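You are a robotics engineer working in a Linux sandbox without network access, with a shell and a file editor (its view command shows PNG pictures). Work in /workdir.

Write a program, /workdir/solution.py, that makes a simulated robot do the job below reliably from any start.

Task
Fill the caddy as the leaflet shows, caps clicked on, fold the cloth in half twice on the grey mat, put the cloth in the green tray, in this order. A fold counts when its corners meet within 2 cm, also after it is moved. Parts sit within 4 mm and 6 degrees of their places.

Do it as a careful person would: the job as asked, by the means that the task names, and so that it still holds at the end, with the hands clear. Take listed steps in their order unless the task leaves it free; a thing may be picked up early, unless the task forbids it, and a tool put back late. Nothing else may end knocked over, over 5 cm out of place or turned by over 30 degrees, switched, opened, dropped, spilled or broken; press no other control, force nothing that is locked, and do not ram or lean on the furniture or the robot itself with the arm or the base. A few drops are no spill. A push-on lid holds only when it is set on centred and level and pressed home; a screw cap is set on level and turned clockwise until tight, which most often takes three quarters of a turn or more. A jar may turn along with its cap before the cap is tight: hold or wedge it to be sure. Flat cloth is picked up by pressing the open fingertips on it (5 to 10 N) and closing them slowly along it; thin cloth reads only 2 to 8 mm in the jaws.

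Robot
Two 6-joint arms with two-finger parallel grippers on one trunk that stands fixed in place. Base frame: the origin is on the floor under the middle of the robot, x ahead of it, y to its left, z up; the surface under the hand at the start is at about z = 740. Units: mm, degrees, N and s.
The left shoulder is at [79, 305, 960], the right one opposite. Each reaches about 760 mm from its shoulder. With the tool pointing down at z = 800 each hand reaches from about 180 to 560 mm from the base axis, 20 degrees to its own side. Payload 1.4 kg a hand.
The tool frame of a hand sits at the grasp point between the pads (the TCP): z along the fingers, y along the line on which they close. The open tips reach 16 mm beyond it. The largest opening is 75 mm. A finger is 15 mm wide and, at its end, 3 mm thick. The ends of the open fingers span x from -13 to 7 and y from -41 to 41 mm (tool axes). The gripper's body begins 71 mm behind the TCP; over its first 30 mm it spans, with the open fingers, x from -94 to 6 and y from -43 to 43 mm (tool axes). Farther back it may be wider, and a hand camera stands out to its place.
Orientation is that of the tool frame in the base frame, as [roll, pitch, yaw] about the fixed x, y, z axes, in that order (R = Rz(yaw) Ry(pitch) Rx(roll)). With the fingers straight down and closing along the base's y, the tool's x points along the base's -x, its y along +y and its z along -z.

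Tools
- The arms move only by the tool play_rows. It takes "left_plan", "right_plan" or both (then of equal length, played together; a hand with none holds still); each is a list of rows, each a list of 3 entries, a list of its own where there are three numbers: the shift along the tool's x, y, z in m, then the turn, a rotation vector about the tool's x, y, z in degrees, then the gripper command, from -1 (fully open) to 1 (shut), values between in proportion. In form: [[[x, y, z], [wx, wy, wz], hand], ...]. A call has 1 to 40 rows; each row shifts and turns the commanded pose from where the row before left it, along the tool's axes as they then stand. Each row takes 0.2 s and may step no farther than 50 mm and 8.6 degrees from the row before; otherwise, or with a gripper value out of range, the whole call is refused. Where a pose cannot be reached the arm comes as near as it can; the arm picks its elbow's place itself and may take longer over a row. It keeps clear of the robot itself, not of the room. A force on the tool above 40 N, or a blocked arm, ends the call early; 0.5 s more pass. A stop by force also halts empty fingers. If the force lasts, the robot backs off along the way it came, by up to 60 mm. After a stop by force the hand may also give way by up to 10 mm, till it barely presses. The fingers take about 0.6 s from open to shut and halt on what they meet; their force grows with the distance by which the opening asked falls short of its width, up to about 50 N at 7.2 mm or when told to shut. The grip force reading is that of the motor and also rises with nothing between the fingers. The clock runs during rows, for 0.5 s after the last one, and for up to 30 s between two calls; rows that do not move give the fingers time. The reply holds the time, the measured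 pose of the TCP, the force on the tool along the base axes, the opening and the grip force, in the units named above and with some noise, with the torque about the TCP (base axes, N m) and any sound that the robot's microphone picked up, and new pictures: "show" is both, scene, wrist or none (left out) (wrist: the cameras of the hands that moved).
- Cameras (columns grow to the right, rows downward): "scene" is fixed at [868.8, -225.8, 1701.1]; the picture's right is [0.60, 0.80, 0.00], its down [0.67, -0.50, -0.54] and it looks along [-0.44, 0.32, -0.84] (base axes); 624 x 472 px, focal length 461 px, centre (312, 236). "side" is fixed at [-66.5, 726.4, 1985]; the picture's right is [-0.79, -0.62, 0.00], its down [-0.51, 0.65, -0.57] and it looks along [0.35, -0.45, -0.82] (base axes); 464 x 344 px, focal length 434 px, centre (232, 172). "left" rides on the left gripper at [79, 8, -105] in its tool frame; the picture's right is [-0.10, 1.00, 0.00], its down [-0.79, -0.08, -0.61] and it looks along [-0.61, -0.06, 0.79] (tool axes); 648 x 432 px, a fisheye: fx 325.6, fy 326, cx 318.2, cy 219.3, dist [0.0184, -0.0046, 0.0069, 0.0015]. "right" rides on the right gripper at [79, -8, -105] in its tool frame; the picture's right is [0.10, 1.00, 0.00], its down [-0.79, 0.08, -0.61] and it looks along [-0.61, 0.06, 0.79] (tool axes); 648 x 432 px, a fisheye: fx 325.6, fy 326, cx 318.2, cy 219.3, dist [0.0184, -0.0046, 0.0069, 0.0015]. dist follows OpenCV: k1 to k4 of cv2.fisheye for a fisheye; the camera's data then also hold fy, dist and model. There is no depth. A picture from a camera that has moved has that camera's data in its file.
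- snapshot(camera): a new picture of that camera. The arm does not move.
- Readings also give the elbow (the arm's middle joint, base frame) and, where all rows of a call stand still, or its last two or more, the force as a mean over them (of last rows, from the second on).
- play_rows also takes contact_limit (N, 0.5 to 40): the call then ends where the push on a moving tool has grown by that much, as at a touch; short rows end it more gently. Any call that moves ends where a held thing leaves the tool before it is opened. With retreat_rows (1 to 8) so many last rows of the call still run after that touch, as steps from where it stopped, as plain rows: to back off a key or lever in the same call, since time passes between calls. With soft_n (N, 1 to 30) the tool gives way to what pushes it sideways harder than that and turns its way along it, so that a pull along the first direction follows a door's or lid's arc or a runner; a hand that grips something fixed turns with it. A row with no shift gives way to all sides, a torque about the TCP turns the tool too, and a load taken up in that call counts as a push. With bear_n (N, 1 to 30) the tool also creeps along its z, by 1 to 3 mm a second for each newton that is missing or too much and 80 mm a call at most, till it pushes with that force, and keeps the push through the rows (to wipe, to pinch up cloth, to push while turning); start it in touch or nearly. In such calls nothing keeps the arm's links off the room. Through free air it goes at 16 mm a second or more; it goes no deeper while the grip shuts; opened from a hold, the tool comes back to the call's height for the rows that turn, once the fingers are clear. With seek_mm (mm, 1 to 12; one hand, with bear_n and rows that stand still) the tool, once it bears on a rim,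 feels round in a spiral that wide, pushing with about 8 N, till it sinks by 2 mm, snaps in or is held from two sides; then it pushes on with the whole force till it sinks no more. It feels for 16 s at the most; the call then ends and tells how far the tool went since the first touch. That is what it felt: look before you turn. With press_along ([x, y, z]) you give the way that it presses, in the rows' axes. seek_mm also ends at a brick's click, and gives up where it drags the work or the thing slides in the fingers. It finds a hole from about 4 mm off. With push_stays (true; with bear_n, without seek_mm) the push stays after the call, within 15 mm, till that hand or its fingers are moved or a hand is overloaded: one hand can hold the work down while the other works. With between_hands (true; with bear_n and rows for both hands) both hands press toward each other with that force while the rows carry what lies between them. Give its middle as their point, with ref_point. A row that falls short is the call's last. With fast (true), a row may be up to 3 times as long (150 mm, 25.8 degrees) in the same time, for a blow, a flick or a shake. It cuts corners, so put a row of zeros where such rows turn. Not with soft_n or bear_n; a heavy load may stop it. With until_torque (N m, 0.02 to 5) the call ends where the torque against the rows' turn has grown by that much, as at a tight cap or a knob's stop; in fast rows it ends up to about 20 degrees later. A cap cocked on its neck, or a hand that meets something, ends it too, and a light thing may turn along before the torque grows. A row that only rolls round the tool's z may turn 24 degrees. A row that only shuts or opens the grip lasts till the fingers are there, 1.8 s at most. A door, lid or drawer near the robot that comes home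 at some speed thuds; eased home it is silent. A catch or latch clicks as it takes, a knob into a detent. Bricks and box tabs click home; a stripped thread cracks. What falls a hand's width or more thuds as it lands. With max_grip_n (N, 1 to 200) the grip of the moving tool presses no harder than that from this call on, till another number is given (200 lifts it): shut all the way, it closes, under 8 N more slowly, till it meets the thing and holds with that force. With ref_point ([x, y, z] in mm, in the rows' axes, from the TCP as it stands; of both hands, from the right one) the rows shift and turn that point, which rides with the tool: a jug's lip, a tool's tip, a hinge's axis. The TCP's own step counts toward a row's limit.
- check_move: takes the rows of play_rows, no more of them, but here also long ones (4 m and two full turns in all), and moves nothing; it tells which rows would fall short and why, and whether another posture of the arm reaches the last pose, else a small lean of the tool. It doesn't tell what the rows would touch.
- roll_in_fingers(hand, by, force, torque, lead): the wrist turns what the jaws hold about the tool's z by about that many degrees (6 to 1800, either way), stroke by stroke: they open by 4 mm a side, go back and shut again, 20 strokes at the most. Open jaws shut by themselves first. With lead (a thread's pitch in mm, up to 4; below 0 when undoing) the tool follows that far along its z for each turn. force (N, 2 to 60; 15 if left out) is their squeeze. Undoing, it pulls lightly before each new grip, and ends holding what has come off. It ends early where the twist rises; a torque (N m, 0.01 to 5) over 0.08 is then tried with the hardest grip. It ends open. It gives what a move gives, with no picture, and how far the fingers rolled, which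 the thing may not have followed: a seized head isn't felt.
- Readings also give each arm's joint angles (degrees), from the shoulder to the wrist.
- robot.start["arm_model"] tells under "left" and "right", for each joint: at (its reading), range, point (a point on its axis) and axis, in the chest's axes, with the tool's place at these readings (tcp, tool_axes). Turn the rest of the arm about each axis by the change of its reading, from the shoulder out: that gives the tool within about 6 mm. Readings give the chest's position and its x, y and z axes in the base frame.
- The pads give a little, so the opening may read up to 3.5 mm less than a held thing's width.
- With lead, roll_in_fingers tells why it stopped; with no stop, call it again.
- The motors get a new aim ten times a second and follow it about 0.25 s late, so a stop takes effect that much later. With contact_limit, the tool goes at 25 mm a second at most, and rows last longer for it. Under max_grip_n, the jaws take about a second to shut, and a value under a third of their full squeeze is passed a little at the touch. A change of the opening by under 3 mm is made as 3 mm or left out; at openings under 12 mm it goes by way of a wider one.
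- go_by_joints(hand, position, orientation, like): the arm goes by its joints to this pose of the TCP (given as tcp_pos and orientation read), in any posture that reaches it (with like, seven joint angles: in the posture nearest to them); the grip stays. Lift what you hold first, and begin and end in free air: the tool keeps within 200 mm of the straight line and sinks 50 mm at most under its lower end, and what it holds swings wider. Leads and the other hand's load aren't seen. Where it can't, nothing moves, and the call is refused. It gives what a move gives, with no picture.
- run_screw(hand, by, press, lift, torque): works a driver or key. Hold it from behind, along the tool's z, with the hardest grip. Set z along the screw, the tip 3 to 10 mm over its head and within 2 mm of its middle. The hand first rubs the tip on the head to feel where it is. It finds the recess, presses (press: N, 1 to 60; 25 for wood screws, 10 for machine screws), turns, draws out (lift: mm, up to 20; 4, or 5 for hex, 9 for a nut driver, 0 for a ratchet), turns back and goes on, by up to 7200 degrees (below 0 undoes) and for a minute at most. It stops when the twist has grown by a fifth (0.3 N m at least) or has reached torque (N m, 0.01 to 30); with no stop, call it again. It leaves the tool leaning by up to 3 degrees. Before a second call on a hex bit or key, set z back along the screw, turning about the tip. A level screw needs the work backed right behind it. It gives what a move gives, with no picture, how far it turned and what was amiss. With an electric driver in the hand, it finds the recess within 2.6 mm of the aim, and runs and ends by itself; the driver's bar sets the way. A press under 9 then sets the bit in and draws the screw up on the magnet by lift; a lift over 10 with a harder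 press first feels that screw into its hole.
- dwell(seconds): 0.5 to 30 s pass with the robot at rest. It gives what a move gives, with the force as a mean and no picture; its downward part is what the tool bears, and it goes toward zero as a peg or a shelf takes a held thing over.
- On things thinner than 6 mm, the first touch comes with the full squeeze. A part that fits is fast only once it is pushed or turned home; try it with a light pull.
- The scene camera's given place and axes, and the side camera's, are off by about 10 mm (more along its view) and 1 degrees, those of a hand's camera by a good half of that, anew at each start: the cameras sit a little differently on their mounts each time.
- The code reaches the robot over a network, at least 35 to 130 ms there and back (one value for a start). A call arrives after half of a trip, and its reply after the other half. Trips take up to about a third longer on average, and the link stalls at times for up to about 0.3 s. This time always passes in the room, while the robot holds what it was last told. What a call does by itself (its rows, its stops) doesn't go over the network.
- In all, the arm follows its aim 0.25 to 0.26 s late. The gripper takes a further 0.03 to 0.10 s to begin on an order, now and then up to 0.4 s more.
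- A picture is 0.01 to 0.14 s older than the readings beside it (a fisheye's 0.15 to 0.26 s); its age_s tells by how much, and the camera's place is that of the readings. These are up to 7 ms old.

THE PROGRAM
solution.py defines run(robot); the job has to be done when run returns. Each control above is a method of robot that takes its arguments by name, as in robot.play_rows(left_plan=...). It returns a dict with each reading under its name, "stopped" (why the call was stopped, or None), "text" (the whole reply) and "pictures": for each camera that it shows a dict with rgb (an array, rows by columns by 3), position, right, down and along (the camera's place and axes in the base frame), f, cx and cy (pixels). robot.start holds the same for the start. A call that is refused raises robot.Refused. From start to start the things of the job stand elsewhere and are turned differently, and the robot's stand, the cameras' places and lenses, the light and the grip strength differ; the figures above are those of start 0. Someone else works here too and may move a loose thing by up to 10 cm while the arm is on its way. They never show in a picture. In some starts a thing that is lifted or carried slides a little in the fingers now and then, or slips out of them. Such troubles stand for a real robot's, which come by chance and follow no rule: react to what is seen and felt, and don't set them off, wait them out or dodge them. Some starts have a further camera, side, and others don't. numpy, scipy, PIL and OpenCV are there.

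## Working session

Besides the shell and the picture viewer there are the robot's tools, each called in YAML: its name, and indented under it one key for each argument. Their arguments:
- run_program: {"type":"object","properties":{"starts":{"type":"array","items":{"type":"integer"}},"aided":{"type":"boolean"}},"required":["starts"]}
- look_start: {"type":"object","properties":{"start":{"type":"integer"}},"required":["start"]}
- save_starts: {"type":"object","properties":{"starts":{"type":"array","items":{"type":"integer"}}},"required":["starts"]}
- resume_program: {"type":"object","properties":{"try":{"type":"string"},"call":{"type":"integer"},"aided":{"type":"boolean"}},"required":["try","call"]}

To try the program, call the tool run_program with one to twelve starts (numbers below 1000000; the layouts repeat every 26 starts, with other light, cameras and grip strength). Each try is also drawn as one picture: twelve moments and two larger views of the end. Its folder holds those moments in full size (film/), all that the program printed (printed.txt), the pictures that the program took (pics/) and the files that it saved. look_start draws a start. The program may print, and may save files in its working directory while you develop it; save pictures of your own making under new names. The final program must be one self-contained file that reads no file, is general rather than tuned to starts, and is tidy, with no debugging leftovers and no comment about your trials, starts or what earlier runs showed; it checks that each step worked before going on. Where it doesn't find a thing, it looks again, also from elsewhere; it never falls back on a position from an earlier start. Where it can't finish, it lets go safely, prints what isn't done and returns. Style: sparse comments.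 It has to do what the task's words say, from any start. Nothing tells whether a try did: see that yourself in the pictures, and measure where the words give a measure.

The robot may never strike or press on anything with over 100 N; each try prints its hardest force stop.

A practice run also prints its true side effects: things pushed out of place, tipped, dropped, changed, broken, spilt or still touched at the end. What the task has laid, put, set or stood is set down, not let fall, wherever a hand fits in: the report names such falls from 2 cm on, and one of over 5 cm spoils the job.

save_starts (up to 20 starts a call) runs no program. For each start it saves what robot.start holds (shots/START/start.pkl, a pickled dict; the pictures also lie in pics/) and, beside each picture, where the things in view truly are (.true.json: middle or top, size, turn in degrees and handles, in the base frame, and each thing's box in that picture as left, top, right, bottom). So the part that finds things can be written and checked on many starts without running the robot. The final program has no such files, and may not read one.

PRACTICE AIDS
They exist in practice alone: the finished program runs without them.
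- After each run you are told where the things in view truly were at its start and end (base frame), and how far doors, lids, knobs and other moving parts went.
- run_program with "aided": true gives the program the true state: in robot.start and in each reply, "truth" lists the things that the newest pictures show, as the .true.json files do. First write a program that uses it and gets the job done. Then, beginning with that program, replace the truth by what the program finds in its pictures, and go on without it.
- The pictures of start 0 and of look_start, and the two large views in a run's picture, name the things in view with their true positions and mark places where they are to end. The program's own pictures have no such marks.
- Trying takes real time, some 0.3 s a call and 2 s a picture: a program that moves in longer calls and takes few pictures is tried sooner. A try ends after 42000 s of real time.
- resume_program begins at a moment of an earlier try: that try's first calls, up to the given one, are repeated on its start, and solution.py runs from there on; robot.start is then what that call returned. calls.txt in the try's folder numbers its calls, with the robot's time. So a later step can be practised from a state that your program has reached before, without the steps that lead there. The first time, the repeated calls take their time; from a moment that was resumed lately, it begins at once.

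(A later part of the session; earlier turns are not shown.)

```bash
cd /workdir && ./uv.sh 151 stack gripped freed patted STOW | cut -c1-260; python3 rr.py 151 c3;  tail -2 runs/151_start20/out.txt | cut -c1-200; grep -h -E "site|insets" runs/151_start20/out.txt
```

```text
0: F1 28,-14|-10,6 stack 1,28,0|-4,4,3|-1,1,7 S28/28 gripped -4,1,-1|-3,0,1|-4,0,18 S19/4 freed 1,11,-9|1,-4,1|4,1,4 S18/15 STOW 1,12,-9|0,-4,0|4,-1,4 S19/16
1: F1 -6,-10|-9,-3 stack 9,9,5|-6,-3,2|-5,-1,6 S20/19 gripped 6,4,12|-8,-2,1|-2,-1,13 S20/16 freed 108,36,19|-6,-10,0|100,26,11 S124/123 patted 110,33,5|-6,-10,0|104,22,3 S123/123 STOW 99,48,11|-3,-13,0|98,36,5 S119/119
3: F1 -6,-8|-10,4 stack -1,-1,6|1,-3,4|-4,1,8 S9/6 gripped -1,-1,2|0,0,1|-1,0,3 S3/1 freed 1,0,8|2,-1,6|1,1,9 S9/2 STOW 1,1,6|3,0,5|1,3,8 S9/3
4: F1 -4,-9|-8,2 stack 13,-2,3|6,7,2|-8,0,12 S24/22 gripped 16,1,10|2,1,2|-18,1,23 S37/35 freed 15,11,26|-1,7,12|-9,15,15 S32/25 STOW 13,17,21|-1,4,11|-9,16,7 S30/22
5: F1 -8,-8|-3,7 stack -2,2,4|-1,2,2|-3,4,8 S9/5 gripped 0,0,3|-1,0,2|-2,1,4 S5/2 freed 1,1,7|1,-1,6|0,3,8 S8/4 STOW 1,1,7|2,-1,6|0,3,8 S8/4
14: F1 -5,-8|-6,4 stack 3,7,3|-7,10,2|-2,5,5 S12/12 gripped 3,0,1|-7,10,2|0,0,2 S14/14 freed 3,8,3|-5,13,2|2,5,4 S14/14 STOW -1,6,3|-5,9,2|-1,3,4 S11/11
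15: F1 -5,2|-3,22 stack 9,-13,0|-4,16,3|-1,3,7 S32/32 gripped 8,-1,8|-10,1,1|-4,1,13 S20/19 freed 6,-1,20|-10,3,4|-3,0,18 S22/16 patted 9,-12,10|-8,4,1|-1,-3,6 S25/23 STOW 11,-18,18|-6,2,1|3,-8,13 S31/26
18: F1 -6,-9|-7,6 stack 4,3,4|-1,4,2|-6,6,15 S17/10 gripped -3,0,14|-1,0,1|-6,0,13 S14/6 stack 5,9,22|2,6,15|-2,5,27 S28/10 gripped 6,1,11|0,1,2|-18,4,38 S42/23 freed 4,11,14|-1,8,6|-16,17,26 S35/23 patted 19,26,10|16,23,4|7,35,16 S40/36 STOW 23,21,4|17,18,4|1
20: STUCK the cloth is out of reach
22: F1 -1,-8|-18,7 stack 15,8,6|5,4,4|5,-2,8 S18/17 gripped 11,3,0|1,0,8|2,-1,10 S14/12 freed 13,6,12|2,-1,16|4,10,28 S30/14 patted 16,16,2|5,-1,9|12,8,11 S23/23 STOW 16,16,2|5,-1,9|12,8,11 S23/23
23: F1 34,-5|-6,20 stack 14,30,0|-1,16,1|-4,3,6 S33/33 gripped 14,8,13|0,11,0|-11,8,8 S25/25 stack 21,12,3|4,12,2|-4,6,5 S25/25 gripped 18,-2,21|4,0,2|-8,0,17 S28/26 stack 22,8,9|0,10,-3|-1,10,14 S25/23 gripped 11,2,29|4,3,1|-2,1,13 S31/13 stack 14,10,12|-1,8,
24: F1 -6,-8|-14,12 stack 3,1,4|3,4,3|-1,5,6 S8/5 gripped 1,0,3|1,0,2|-1,0,4 S4/3 freed 1,-1,10|1,0,9|1,2,11 S11/4 STOW 1,-1,9|2,-1,7|1,2,9 S9/4
 0  c3 f-43,12 t-45,24 | f-49,10 t-28,13 | f-20,5 t-16,3 | rub f-19,4 t-17,3 | f-10,4 t-16,5 | rub f-9,3 t-17,6 | f-11,46 t-18,7 v-15
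 1  c3 f-47,10 t-47,18 | f-42,11 t-27,7 | f-12,3 t-27,9 | rub f-11,3 t-27,8 | f-3,3 t-27,10 | rub f-1,2 t-26,9 | f-4,36 t-26,8 v-8
 3  c3 f-37,12 t-39,16 | f-34,14 t-25,20 | f-16,7 t-19,3 | rub f-14,6 t-16,3 | f-8,5 t-20,9 | rub f-8,5 t-22,10 | f-8,50 t-22,10 v-2
 4  c3 f-43,12 t-45,18 | f-45,11 t-27,14 | f-16,4 t-25,12 | rub f-15,3 t-27,15 | f-9,4 t-26,15 | rub f-8,5 t-27,15 | f-8,27 t-25,13 v13
 5  c3 f-38,10 t-39,11 | f-37,11 t-28,8 | f-15,4 t-28,8 | rub f-15,4 t-27,8 | f-6,3 t-26,9 | rub f-6,2 t-28,16 | f-7,47 t-26,9 v-0
14  c3 f-37,10 t-39,14 | f-39,10 t-29,13 | f-18,5 t-26,5 | rub f-17,5 t-25,6 | f-9,5 t-25,10 | rub f-9,4 t-23,9 | f-12,39 t-24,10 v0
15  c3 f-35,12 t-37,17 | f-35,11 t-25,14 | f-13,6 t-13,3 | rub f-10,4 t-9,2 | f-6,4 t-13,4 | rub f-4,3 t-12,5 | f-7,48 t-13,7 v3
18  c3 f-49,9 t-49,7 | f-47,11 t-46,16 | f-18,6 t-9,3 | rub f-16,7 t-7,3 | f-6,6 t-4,3 | rub f-7,5 t-7,3 | f-11,46 t-11,15 v4
20  c3 
22  c3 f-35,15 t-39,19 | f-37,12 t-12,21 | f-14,8 t2,7 | rub f-13,8 t3,8 | f-6,8 t4,6 | rub f-4,8 t7,5 | f-10,45 t5,9 v-3
23  c3 f-37,12 t-35,14 | f-38,11 t-23,13 | f-16,3 t-22,6 | rub f-19,4 t-23,6 | f-8,3 t-25,13 | rub f-8,3 t-25,19 | f-9,46 t-26,20 v-7
24  c3 f-39,11 t-40,18 | f-36,8 t-21,11 | f-15,5 t-14,3 | rub f-17,5 t-17,3 | f-6,4 t-15,6 | rub f-7,3 t-16,8 | f-7,46 t-16,10 v-2
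  at [ 24. 131.] [  11. -175.]
STUCK the cloth is out of reach
   site [15. -8.] 0 right
   insets [ 32. -25.] [32. 21.] span 279
```

```bash
cd /workdir && for s in 0 15 23; do echo == $s; awk '/FOLD_ONCE/{exit} {print}' runs/151_start$s/out.txt | grep -E "^end|pinch|insets|laid|c30|c21|@c" | cut -c1-125 | sed -E 's/ +/ /g' | paste -sd'\n'; done
```

```text
== 0
end left 47 c3 96, 151, 1| -307, -27, -2| -305, -44, 0| 306 288 top 16 33.8 75.0 err 0.4,-2.0
 pinch left tilt 11 z -0.9 1.2 -> 1.3 inner slid 8.4 opening 2.1
end right 58 c3 92, 154, 1| -273, -58, 27| -305, -44, 0| 276 292 top 28 2.1 38.0 err -3.9,-1.7
 pinch right tilt 2 z 1.1 1.9 -> 1.6 inner slid 4.6 opening 2.5
 insets [ 27. -32.] [27. 28.] span 263
laid6 81 c3 -30, 165, 1| -31, -28, 34| -29, 22, 6| 259 307 top 35 2.1 2.5 
@c0 laid f-39,9 t-42,35
@c1 laid f-38,7 t-36,7
@c0 open f-37,8 t-9,20
@c1 open f-35,10 t-23,14
@c0 iron f-4,2 t-1,1
@c1 iron f-7,2 t-10,1
@c0 up f-5,43 t-2,6 v4
@c1 up f-7,46 t-14,11 v1
 c21 [-1. 0.] outmost [-1. 0.] top [-13. -0.] [-14. 1.]
 c30 [ 2. -2.] outmost [2. 2.] top [-35. 18.] [-2. 4.]
 c30 [ 2. -2.] outmost [ 10. -11.] top [-28. 14.] [ 3. -19.]
 c30 [ 2. -2.] outmost [ 7. -22.] top [-21. -0.] [ 5. -25.]
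 c30 [ 2. -2.] outmost [ 10. -25.] top [-17. 3.] [ 8. -27.]
 c30 [ 2. -2.] outmost [ 10. -28.] top [-21. 6.] [ 9. -30.]
== 15
end left 14 c3 108, 122, 1| -308, -15, 0| -307, -31, 0| 305 289 top 16 34.3 75.0 err -0.8,-1.8
 pinch left tilt 4 z -2.2 0.5 -> 0.4 inner slid 3.4 opening 2.2
end right 26 c3 107, 123, 1| -285, -37, 6| -307, -31, 0| 283 290 top 16 2.0 42.0 err -1.0,0.1
 pinch right tilt 4 z -1.3 1.0 -> 0.7 inner slid 2.7 opening 2.0
 insets [ 19. -23.] [28. 22.] span 273
laid6 49 c3 -15, 160, 1| -24, -17, 10| -28, 19, 7| 272 307 top 20 2.0 1.8 
@c0 laid f-30,5 t-29,11
@c1 laid f-32,8 t-33,8
@c0 open f-28,10 t-11,19
@c1 open f-29,9 t-21,14
@c0 iron f-8,3 t-3,1
@c1 iron f-3,2 t-21,14
@c0 up f-10,47 t-3,3 v5
@c1 up f-5,45 t-21,14 v8
 c21 [2. 1.] outmost [ 2. -1.] top [-13. -4.] [-21. 8.]
 c21 [2. 1.] outmost [1. 2.] top [-10. 1.] [-19. 12.]
 c30 [ 2. -2.] outmost [3. 1.] top [-2. 1.] [-3. 5.]
== 23
end left 14 c3 92, 143, 1| -307, -25, -2| -305, -42, 0| 305 288 top 16 42.0 74.9 err -0.8,-0.2
 pinch left tilt 5 z -2.2 0.3 -> 0.3 inner slid 3.0 opening 2.4
end right 26 c3 89, 145, 1| -272, -55, 2| -305, -42, 0| 275 290 top 18 2.4 37.9 err -0.5,-0.4
 pinch right tilt 2 z 0.8 1.2 -> 0.7 inner slid 4.5 opening 2.6
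 insets [ 27. -32.] [31. 17.] span 271
laid6 47 c3 -36, 144, 1| -26, -30, 10| -34, 14, 7| 263 308 top 24 2.6 2.4 
@c0 laid f-40,9 t-39,11
@c1 laid f-37,9 t-36,8
@c0 open f-35,4 t-25,19
@c1 open f-34,12 t-27,13
@c0 iron f-3,2 t9,1
@c1 iron f-12,1 t-28,13
@c0 up f-3,40 t4,16 v1
@c1 up f-12,46 t-28,13 v12
 c21 [1. 2.] outmost [-0. 0.] top [-19. -1.] [-28. 12.]
 c21 [1. 2.] outmost [1. 0.] top [-10. 2.] [-22. 15.]
 c30 [ 2. -1.] outmost [7. 3.] top [-29. 18.] [ 1. -0.]
 c30 [ 2. -1.] outmost [ 14. -14.] top [-27. 9.] [ 8. -18.]
 c30 [ 2. -1.] outmost None top [-15. -3.] [ 14. -31.]
 c30 [ 2. -1.] outmost None top [-13. -2.] [ 15. -31.]
```

```bash
cd /workdir && cat det.sh zo.sh zr.sh; ls t5*.py t6*.py; ls runs/*/v_*above.jpg | wc -l; ls runs/151_start0/v_* | xargs -n1 basename | paste -sd' '
```

```text
for d in runs/$1_start*; do grep -aq " c[23][013] " $d/out.txt && { echo -n "${d##*start}: "; grep -a " c[23][013] " $d/out.txt | sed -E 's/[.]//g; s/\[ */[/g; s/ +/ /g; s/outmost/o/; s/ top/ t/' | awk '$1==p{sub(/c.. \[[^]]*\]/,"");printf "%s;",$0;next}{p=$1}{printf "%s;",$0}'; echo; }; done
#!/bin/bash
# zo.sh cols globs : zoom on the cloth's tip in wrist pictures
python3 - "$@" <<'PY'
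import glob,cv2,sys,numpy as np
from mont import mont
F=[f for g in sys.argv[2:] for f in sorted(glob.glob('runs/'+g))];ims=[]
for f in F:
    im=cv2.imread(f)[30:270,204:444];l=cv2.cvtColor(im,cv2.COLOR_BGR2LAB);l[...,0]=cv2.createCLAHE(4,(2,2)).apply(l[...,0])
    ims.append(cv2.resize(cv2.cvtColor(l,cv2.COLOR_LAB2BGR),(330,330),interpolation=cv2.INTER_CUBIC))
mont(ims,int(sys.argv[1]),'tmp/a.png',1,[f[5:8]+'.'+f.split('/')[1].split('start')[1]+f.split('/')[-1][5:-4] for f in F])
PY
#!/bin/bash
# zr.sh cols globs : zoom on the fingertips
python3 - "$@" <<'PY'
import glob,cv2,sys,numpy as np
from mont import mont
F=[sorted(glob.glob('runs/'+g))[-1] for g in sys.argv[2:]];ims=[]
for f in F:
    im=cv2.imread(f)[110:250,250:390];l=cv2.cvtColor(im,cv2.COLOR_BGR2LAB);l[...,0]=cv2.createCLAHE(3,(2,2)).apply(l[...,0])
    ims.append(cv2.resize(cv2.cvtColor(l,cv2.COLOR_LAB2BGR),(300,300),interpolation=cv2.INTER_CUBIC))
mont(ims,int(sys.argv[1]),'tmp/a.png',1,[f[5:8]+'.'+f.split('/')[1].split('start')[1]+f.split('/')[-1][5:-4] for f in F])
PY
t5.py
t6.py
t60.py
t61.py
t62.py
t63.py
t64.py
t65.py
t66.py
t67.py
249
v_047_end-left.jpg v_058_end-right.jpg v_069_far-left.jpg v_070_far-right.jpg v_072_far-left.jpg v_073_far-right.jpg v_075_far-left.jpg v_076_far-right.jpg v_090_above.jpg v_094_above.jpg v_107_above.jpg v_121_above.jpg v_133_above.jpg v_146_above.jpg v_151_end-left.jpg v_154_end-left.jpg v_157_end-left.jpg v_160_end-left.jpg v_163_end-left.jpg v_170_raised.jpg v_176_end-left.jpg v_185_raised.jpg v_207_up-left.jpg v_212_above.jpg v_224_above.jpg v_239_above.jpg v_252_above.jpg v_273_stack.jpg v_284_lifted.jpg v_294_aslant.jpg v_297_above.jpg
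```

```bash
cd /workdir && cat off.py; cat dev/dbg.py | head -40; grep -n "class View" -A32 src/d_view.py
```

```text
from lib import *
import pickle,glob,sys,time
from mont import mont
import camlib
np.set_printoptions(precision=2,suppress=True,linewidth=170)
def load(f):
    f=open(f,'rb');L=[]
    while True:
        try:L.append(pickle.load(f))
        except EOFError:return L
def start_of(d):
    st=load(d+'/log.pkl')[0][3]
    for p in st['pictures'].values(): p['rgb']=cv2.imdecode(p['png'],1)
    return st
def survey(d,side,sel=slice(None)):
    arm=Arm(side,start_of(d));V=[]
    for s,q,o,rgb in pickle.load(open(d+'/survey.pkl','rb'))[0]:
        if s==side: arm.q,arm.opening=q,o;V.append(View(arm,rgb))
    return arm,V[sel]
def cal(s,side='left'): return pickle.load(open(f'tmp/cal_{s}_{side}.pkl','rb'))
def to_world(mat,T):
    m=T['grey mat']['top'];return mat*flat(m[0],m[1],MAT).inv()
def bench(run,tag='cal',cls=None):
    f=sorted(glob.glob(f'/workdir/runs/{run}/ck_*_{tag}_*.pkl'),key=lambda f:int(f.split('ck_')[1].split('_')[0]))[-1]
    cls=cls or globals().get('Job') or Survey
    b=cls.__new__(cls);b.__dict__.update(undump(f));return b
def ortho(views,x0,x1,y0,y1,step,z=742):
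    g=Map(x0,x1,y0,y1,step);L=g.layers(views,z)
    im=np.stack([consensus(L[...,k]) for k in (2,1,0)],-1)
    return np.ascontiguousarray(np.uint8(np.clip(im[::-1,::-1]*220,0,255))),lambda p:(int((y1-p[1])/step),int((x1-p[0])/step))
def replay(run,b,call):
    """puts the bench in its state at a look of a run; returns the view"""
    d=f'/workdir/runs/{run}';L=[(n,r) for n,name,kw,r in load(d+'/log.pkl') if name!='start' and r['pictures']]
    side=[c for n,r in L if n==call for c in r['pictures']][0];k=[n for n,r in L if side in r['pictures']].index(call)
    f=sorted(glob.glob(f'{d}/pics/*_{side}.png'),key=lambda f:int(f.split('/')[-1].split('_')[0]));f=f[len(f)-sum(side in r['pictures'] for n,r in L)+k]
    arm=getattr(b,side);arm.read(dict(L)[call])
    if glob.glob(d+'/states.pkl'):
        n,_,A,T,b.true_cloth=[s for s in load(d+'/states.pkl') if s[0]==call][0];by={t.name:t for t in b.things}
        for a,(q,o,held,hold) in zip(b.arms,A): a.q,a.opening,a.held,a.hold=q,o,by.get(held),hold and Pose(*hold)
        for name,(p,R,base) in T.items(): by[name].pose,by[name].base=Pose(p,R),by.get(base)
    return View(arm,cv2.imread(f)[...,::-1].copy())
TRUE_NAME = {'caddy': 'marker caddy', 'eraser': 'board eraser', 'bottle': 'board spray bottle'}
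TRUE_MID = {id(CADDY): 23, id(ERASER): 15.5, id(BOTTLE): 58, id(MARKER): 64, id(CAP): 20, id(TRAY): 4}
def _true(self, thing):
    T = self.robot.truth; t = T.get(TRUE_NAME.get(thing.name, thing.name.replace(' cap', ' marker cap'))); m = T.get('grey mat')
    if t is None or m is None: return None
    return (self.mat * flat(m['top'][0], m['top'][1], MAT).inv()).carry(np.array([t.get('centre') or t['top']], float))[0], t
def _note(self, tag, thing, pose, score=0):
    t = _true(self, thing); c = (pose * Pose(TRUE_MID[id(thing.shape)] * UP)).p
    log('   ', tag, thing.name, '%.2f' % score, 'moved', c - (thing.pose * Pose(TRUE_MID[id(thing.shape)] * UP)).p, *(('err', c - t[0], 'tilt', t[1].get('tilt')) if t else ()))
def _crop(self, view, spot, tag):
    cv2.imwrite('c_%03d_%s.jpg' % (self.robot.n, tag), view.rgb[..., ::-1])
def _desc(self, st):
    q = st.arm.joints(st.tool); return '%s tilt %.0f q5 %.0f q6 %.0f' % (st.arm.side, np.degrees(np.arccos(-st.tool.R[2, 2])), q[4], q[5])
def _shot(self, tag, cam='scene'):
    r = self.robot.snapshot(camera=cam); cv2.imwrite('s_%03d_%s.png' % (self.robot.n, tag), r['pictures'][cam]['rgb'][..., ::-1])
Motion.note, Motion.crop, Motion.desc, Motion.shot, Motion.true = _note, _crop, _desc, _shot, _true
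Motion.mark = lambda self, tag: checkpoint(self, tag.replace(' ', '-'))
_look, _states = Motion.look, []
def _logged_look(self, arm):
    v = _look(self, arm)
    if not _states: _states.append(open('states.pkl', 'wb'))
    pickle.dump((self.robot.n, arm.side, [(a.q, a.opening, a.held and a.held.name, a.hold and (a.hold.p, a.hold.R)) for a in self.arms],
                 {t.name: (t.pose.p, t.pose.R, t.base and t.base.name) for t in self.things if t.pose}, self.robot.truth.get('cloth')), _states[0]); _states[0].flush()
    return v
Motion.look = _logged_look
30:class View:
31-    """A picture from a hand's camera, with the arm's state when it was taken."""
32-
33-    def __init__(self, arm, rgb):
34-        self.arm, self.lens, self.rgb = arm, arm.lens, rgb
35-        self.q, self.opening = arm.q.copy(), arm.opening
36-        self.update()
37-
38-    def update(self):
39-        self.tool = self.arm.tool(self.q)
40-        self.pose = self.tool * self.arm.mount
41-
42-    def pixels(self, points):
43-        return self.lens.pixels((points - self.pose.p) @ self.pose.R)
44-
45-    def ground(self, uv, z):
46-        ray = self.lens.rays(np.asarray(uv, float)) @ self.pose.R.T
47-        return self.pose.p + ray * ((z - self.pose.p[2]) / np.minimum(ray[..., 2:], -1e-3))
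48-
49-    @cached_property
50-    def clear(self):
51-        """The pixels that the hand leaves free."""
52-        covered = np.zeros(self.lens.size, np.uint8)
53-        body = np.concatenate([along([[x, -60, -68], [x, 60, -68]], 10) for x in (10, -94)])
54-        for part in [finger_points(self.opening, sign, 4) for sign in (-1, 1)] + [body]:
55-            uv = self.lens.pixels(self.arm.mount.inv().carry(part))
56-            cv2.fillConvexPoly(covered, cv2.convexHull(np.round(uv).astype(np.int32)), 1)
57-        v, u = np.indices(covered.shape)
58-        covered[(np.hypot(u - self.lens.K[2], v - self.lens.K[3]) > 350) | (v > 395)] = 1
59-        return 1 - cv2.dilate(covered, np.ones((9, 9), np.uint8), borderValue=1)
60-
61-    def sees(self, points):
62-        return sample(self.clear, self.pixels(points)) > 0
```

```bash
cd /workdir && cat > t70.py <<'E'
# dataset of 'above' pictures -> tmp/above.pkl
from off import *
import os
f='tmp/above.pkl';D=pickle.load(open(f,'rb')) if os.path.exists(f) else {}
for d in sorted(glob.glob('runs/1[4-9]?_start*')):
    run=d.split('/')[1];F=sorted(glob.glob(d+'/v_*above.jpg'))
    if not F or not glob.glob(d+'/ck_*fold-once*') or any(k[0]==run for k in D): continue
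    try:
        b=bench(run,'fold-once')
        for p in F:
            n=int(p.split('v_')[1][:3]);v=replay(run,b,n);mm=camlib.truth(int(run.split('start')[1])%26)['grey mat']['top']
            C=np.roll((b.mat*flat(mm[0],mm[1],MAT).inv()).carry(np.array(b.true_cloth['own_corners'],float)),-b.c0,0)
            two=norm(C[0]-C[1])<150;lo,hi=(2,3) if two else (3,0) if norm((C[3]-v.pose.p)[:2])<norm((C[2]-v.pose.p)[:2]) else (2,1)
            across=unit(b.ends[b.right]-b.ends[b.left]);out=unit(across*(-1 if lo==3 else 1)+np.cross(UP,across))
            tray=C[2,1]<b.mat.p[1]-250
            if tray: out=heading(-54)
            D[run,n]=dict(jpg=cv2.imencode('.png',v.rgb)[1],pose=(v.pose.p,v.pose.R),lens=v.lens,clear=np.packbits(v.clear),C=C,lo=lo,hi=hi,out=out,tray=tray)
    except Exception as e: print(run,repr(e)[:80])
pickle.dump(D,open(f,'wb'));print(len(D))
E
cat > t71.py <<'E'
from off import *
D=pickle.load(open('tmp/above.pkl','rb'))
def view_of(s):
    v=View.__new__(View);v.rgb=cv2.imdecode(s['jpg'],1);v.lens=s['lens'];v.pose=Pose(*s['pose']);v.__dict__['clear']=np.unpackbits(s['clear']).reshape(432,648);return v
def crop(s,marks=(),size=2.6,span=(-65,30)):
    v=view_of(s);g=Map(*span,*span,1/size);R=rot(2,45-bearing(s['out']));o=level(s['C'][s['lo']]);z=8 if s['hi']==3 else 4
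    im=np.uint8(np.clip(sample(np.float32(v.rgb),v.pixels(o+g.spots(z)@R)),0,255))[...,::-1]
    l=cv2.cvtColor(np.ascontiguousarray(im),cv2.COLOR_BGR2LAB);m=np.median(l[:120,:120,0]);l[...,0]=np.clip((l[...,0]-m)*3.5+130,0,255);im=cv2.cvtColor(l,cv2.COLOR_LAB2BGR)
    for p,c in [(s['C'][s['hi']],(0,0,255)),*marks]:
        q=(v.ground(v.pixels(p[None]),o[2]+z)[0]-o)@R.T;cv2.circle(im,(int((q[1]-span[0])*size),int((q[0]-span[0])*size)),5,c,1)
    return im
if __name__=='__main__':
    K_=[k for k in D if eval(sys.argv[1],dict(k=k,s=D[k],first=not any(j[0]==k[0] and j[1]<k[1] and D[j]['hi']==D[k]['hi'] and D[j]['tray']==D[k]['tray'] for j in D)))][:24]
    mont([crop(D[k]) for k in K_],6,'tmp/a.png',1,['%s %d z%.0f'%(k[0].replace('_start','/'),k[1],D[k]['C'][D[k]['hi'],2]-MAT) for k in K_])
E
python3 t70.py; python3 t71.py "first and s['hi']==0"
```

```text
147_start1 IndexError('list index out of range')
246
```

View /workdir/tmp/a.png

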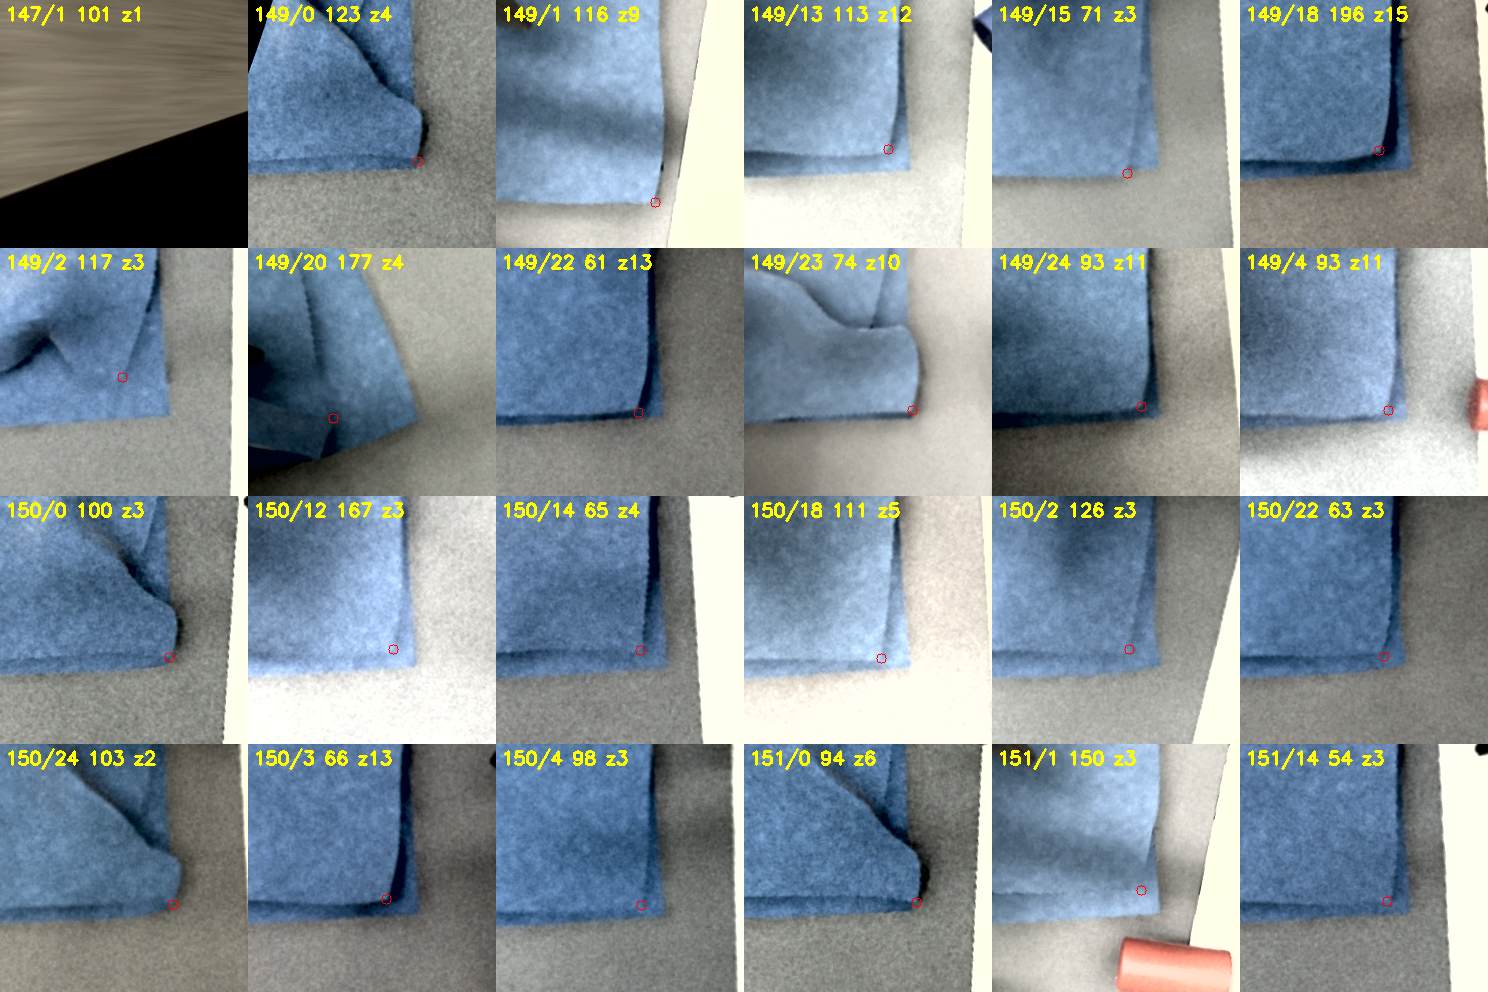

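```bash
cd /workdir && cat > t72.py <<'E'
import glob,re,sys
rows=[]
for d in glob.glob('runs/1[45][0-9]_start*'):
    r=int(d[5:8])
    if r<int(sys.argv[1]): continue
    t=open(d+'/out.txt',errors='ignore').read();i=t.find('\nlaid')
    if i<0: continue
    P=re.findall(r'end left .*? ([\d.]+) [\d.]+ err (\S+)\n +pinch left tilt (\d+) z (\S+) (\S+) -> \S+ inner slid (\S+) opening (\S+)',t[:i]);I=re.findall(r'insets \[(.*?)\]',t)
    L=re.search(r'laid\d+ .*?\| *(\S+), *(\S+), *(\S+)\|',t[i:]);F=re.search(r'opened .*?\| *(\S+), *(\S+), *(\S+)\|',t)
    if not P or not F: continue
    a=[float(x) for x in I[-1].split()];p=P[-1]
    rows.append(((a[0]**2+a[1]**2)**.5,'%s n%d w%.0f t%s z%s,%s sl%s op%s in%.0f,%.0f lz%s F%s,%s'%(d[5:].replace('_start','/'),len(P),float(p[0]),*p[2:],*a,L.group(3),F.group(1),F.group(2))))
rows.sort()
for k in range(0,len(rows),2): print(' || '.join('%.0f %-62s'%r for r in rows[k:k+2]))
E
python3 t72.py 147
```

```text
28 148/5 n1 w34 t6 z-1.9,0.9 sl1.3 op4.1 in26,-10 lz15 F-7,-11    || 28 150/14 n1 w34 t1 z-0.2,0.5 sl2.8 op2.0 in20,-20 lz8 F-6,-9    
28 149/22 n1 w34 t2 z-0.6,0.2 sl1.3 op1.6 in21,-19 lz14 F-3,-10   || 29 147/14 n1 w34 t2 z-0.0,0.9 sl3.3 op2.0 in20,-21 lz11 F-7,-10  
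29 148/15 n1 w34 t5 z-2.1,0.7 sl3.3 op2.2 in19,-22 lz12 F0,-14    || 29 149/24 n1 w34 t2 z-0.8,-0.0 sl1.7 op1.6 in19,-22 lz11 F-5,-7  
29 151/24 n1 w34 t2 z-0.6,0.3 sl1.7 op1.6 in19,-22 lz9 F-6,-8     || 30 147/8 n1 w34 t2 z0.4,1.1 sl2.6 op2.6 in21,-21 lz8 F-7,-7      
30 149/4 n1 w34 t2 z-0.9,-0.4 sl2.2 op2.5 in21,-21 lz12 F-3,-8    || 30 150/18 n1 w34 t2 z-0.8,0.0 sl2.2 op1.9 in21,-21 lz9 F-3,-12   
30 150/3 n1 w42 t4 z-1.7,0.7 sl3.3 op2.0 in20,-22 lz11 F-6,-11    || 30 151/15 n1 w34 t4 z-2.2,0.5 sl3.4 op2.2 in19,-23 lz10 F-5,2    
30 148/23 n2 w38 t5 z-1.9,0.8 sl4.0 op1.9 in26,15 lz6 F4,-9       || 30 149/18 n1 w34 t2 z-0.6,0.2 sl2.4 op1.9 in21,-22 lz10 F-8,-11  
30 150/22 n1 w34 t2 z-0.8,0.5 sl2.0 op1.6 in22,-21 lz11 F-4,-9    || 30 150/4 n1 w34 t2 z-0.6,0.2 sl1.8 op2.1 in21,-22 lz10 F-3,-9    
30 147/3 n1 w34 t4 z-2.8,-0.2 sl2.6 op2.2 in20,-23 lz9 F-6,-11    || 30 149/13 n1 w34 t1 z0.4,0.9 sl2.2 op2.0 in20,-23 lz9 F-7,-10    
30 151/3 n1 w46 t5 z-1.5,0.9 sl3.1 op2.0 in20,-23 lz10 F-6,-8     || 31 149/15 n1 w34 t5 z-2.1,0.8 sl3.6 op1.8 in19,-24 lz15 F1,-13   
31 147/10 n1 w34 t2 z0.1,0.9 sl2.6 op1.6 in22,-22 lz9 F-6,-9      || 31 147/13 n1 w34 t1 z1.0,1.5 sl3.0 op1.7 in22,-22 lz9 F-5,-8     
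31 151/14 n1 w34 t2 z-0.8,0.2 sl4.1 op1.6 in22,-22 lz10 F-5,-8    || 31 151/22 n1 w34 t2 z-0.5,0.4 sl2.0 op2.3 in22,-22 lz8 F-7,-6    
31 147/11 n1 w34 t2 z1.3,2.0 sl2.7 op1.8 in21,-23 lz11 F-6,-8     || 31 147/12 n1 w34 t2 z1.0,1.5 sl3.1 op1.6 in21,-23 lz10 F-3,-8    
31 148/13 n1 w34 t1 z0.6,1.1 sl3.1 op2.0 in21,-23 lz12 F-7,-10    || 31 148/4 n1 w34 t2 z-0.9,-0.3 sl2.3 op2.3 in21,-23 lz10 F-5,-7   
31 151/18 n1 w34 t2 z-0.8,0.2 sl2.8 op1.9 in21,-23 lz11 F-6,-9    || 31 151/4 n1 w34 t2 z-0.9,-0.4 sl2.5 op1.7 in21,-23 lz11 F-4,-9   
31 151/5 n1 w46 t7 z-1.4,0.9 sl3.1 op3.0 in25,-19 lz11 F-8,-8     || 32 148/22 n1 w34 t2 z-0.9,0.3 sl3.0 op2.7 in22,-23 lz10 F-5,-9   
32 150/12 n1 w34 t2 z1.0,1.7 sl2.1 op1.6 in22,-23 lz9 F-6,-9      || 32 150/24 n1 w34 t2 z-0.7,0.2 sl2.9 op2.4 in20,-25 lz20 F-3,2    
33 151/1 n3 w46 t36 z-2.2,-0.5 sl6.3 op1.7 in23,23 lz15 F-6,-10   || 33 148/18 n1 w34 t2 z-0.9,-0.0 sl2.5 op1.9 in22,-24 lz10 F-7,-9  
33 149/1 n2 w38 t36 z-2.8,-1.3 sl0.9 op2.5 in25,22 lz3 F13,-1     || 33 149/2 n2 w54 t21 z0.1,0.8 sl1.6 op2.2 in22,25 lz8 F-15,-18    
33 148/0 n1 w34 t7 z-1.0,1.3 sl6.1 op1.9 in26,-21 lz22 F0,-8      || 35 148/2 n2 w38 t21 z-0.2,0.6 sl-0.2 op2.2 in24,26 lz5 F-9,-10   
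36 147/1 n1 w34 t30 z-2.2,-0.8 sl6.1 op1.6 in34,-11 lz9 F1,-13    || 37 149/20 n1 w38 t6 z-0.3,2.6 sl3.1 op2.6 in36,-7 lz5 F-6,-32    
37 150/2 n3 w46 t21 z0.5,0.9 sl4.3 op1.6 in25,27 lz11 F-3,-13     || 39 150/0 n1 w34 t11 z-0.6,1.7 sl6.1 op1.9 in27,-28 lz31 F-3,0    
40 149/0 n1 w34 t11 z-0.9,1.3 sl7.2 op1.9 in28,-28 lz30 F-3,0     || 42 151/0 n1 w34 t11 z-0.9,1.2 sl8.4 op2.1 in27,-32 lz34 F-4,1    
42 151/23 n1 w42 t5 z-2.2,0.3 sl3.0 op2.4 in27,-32 lz10 F1,4      || 43 149/23 n1 w42 t5 z-2.2,0.4 sl2.4 op1.9 in27,-33 lz8 F-3,-1    
```

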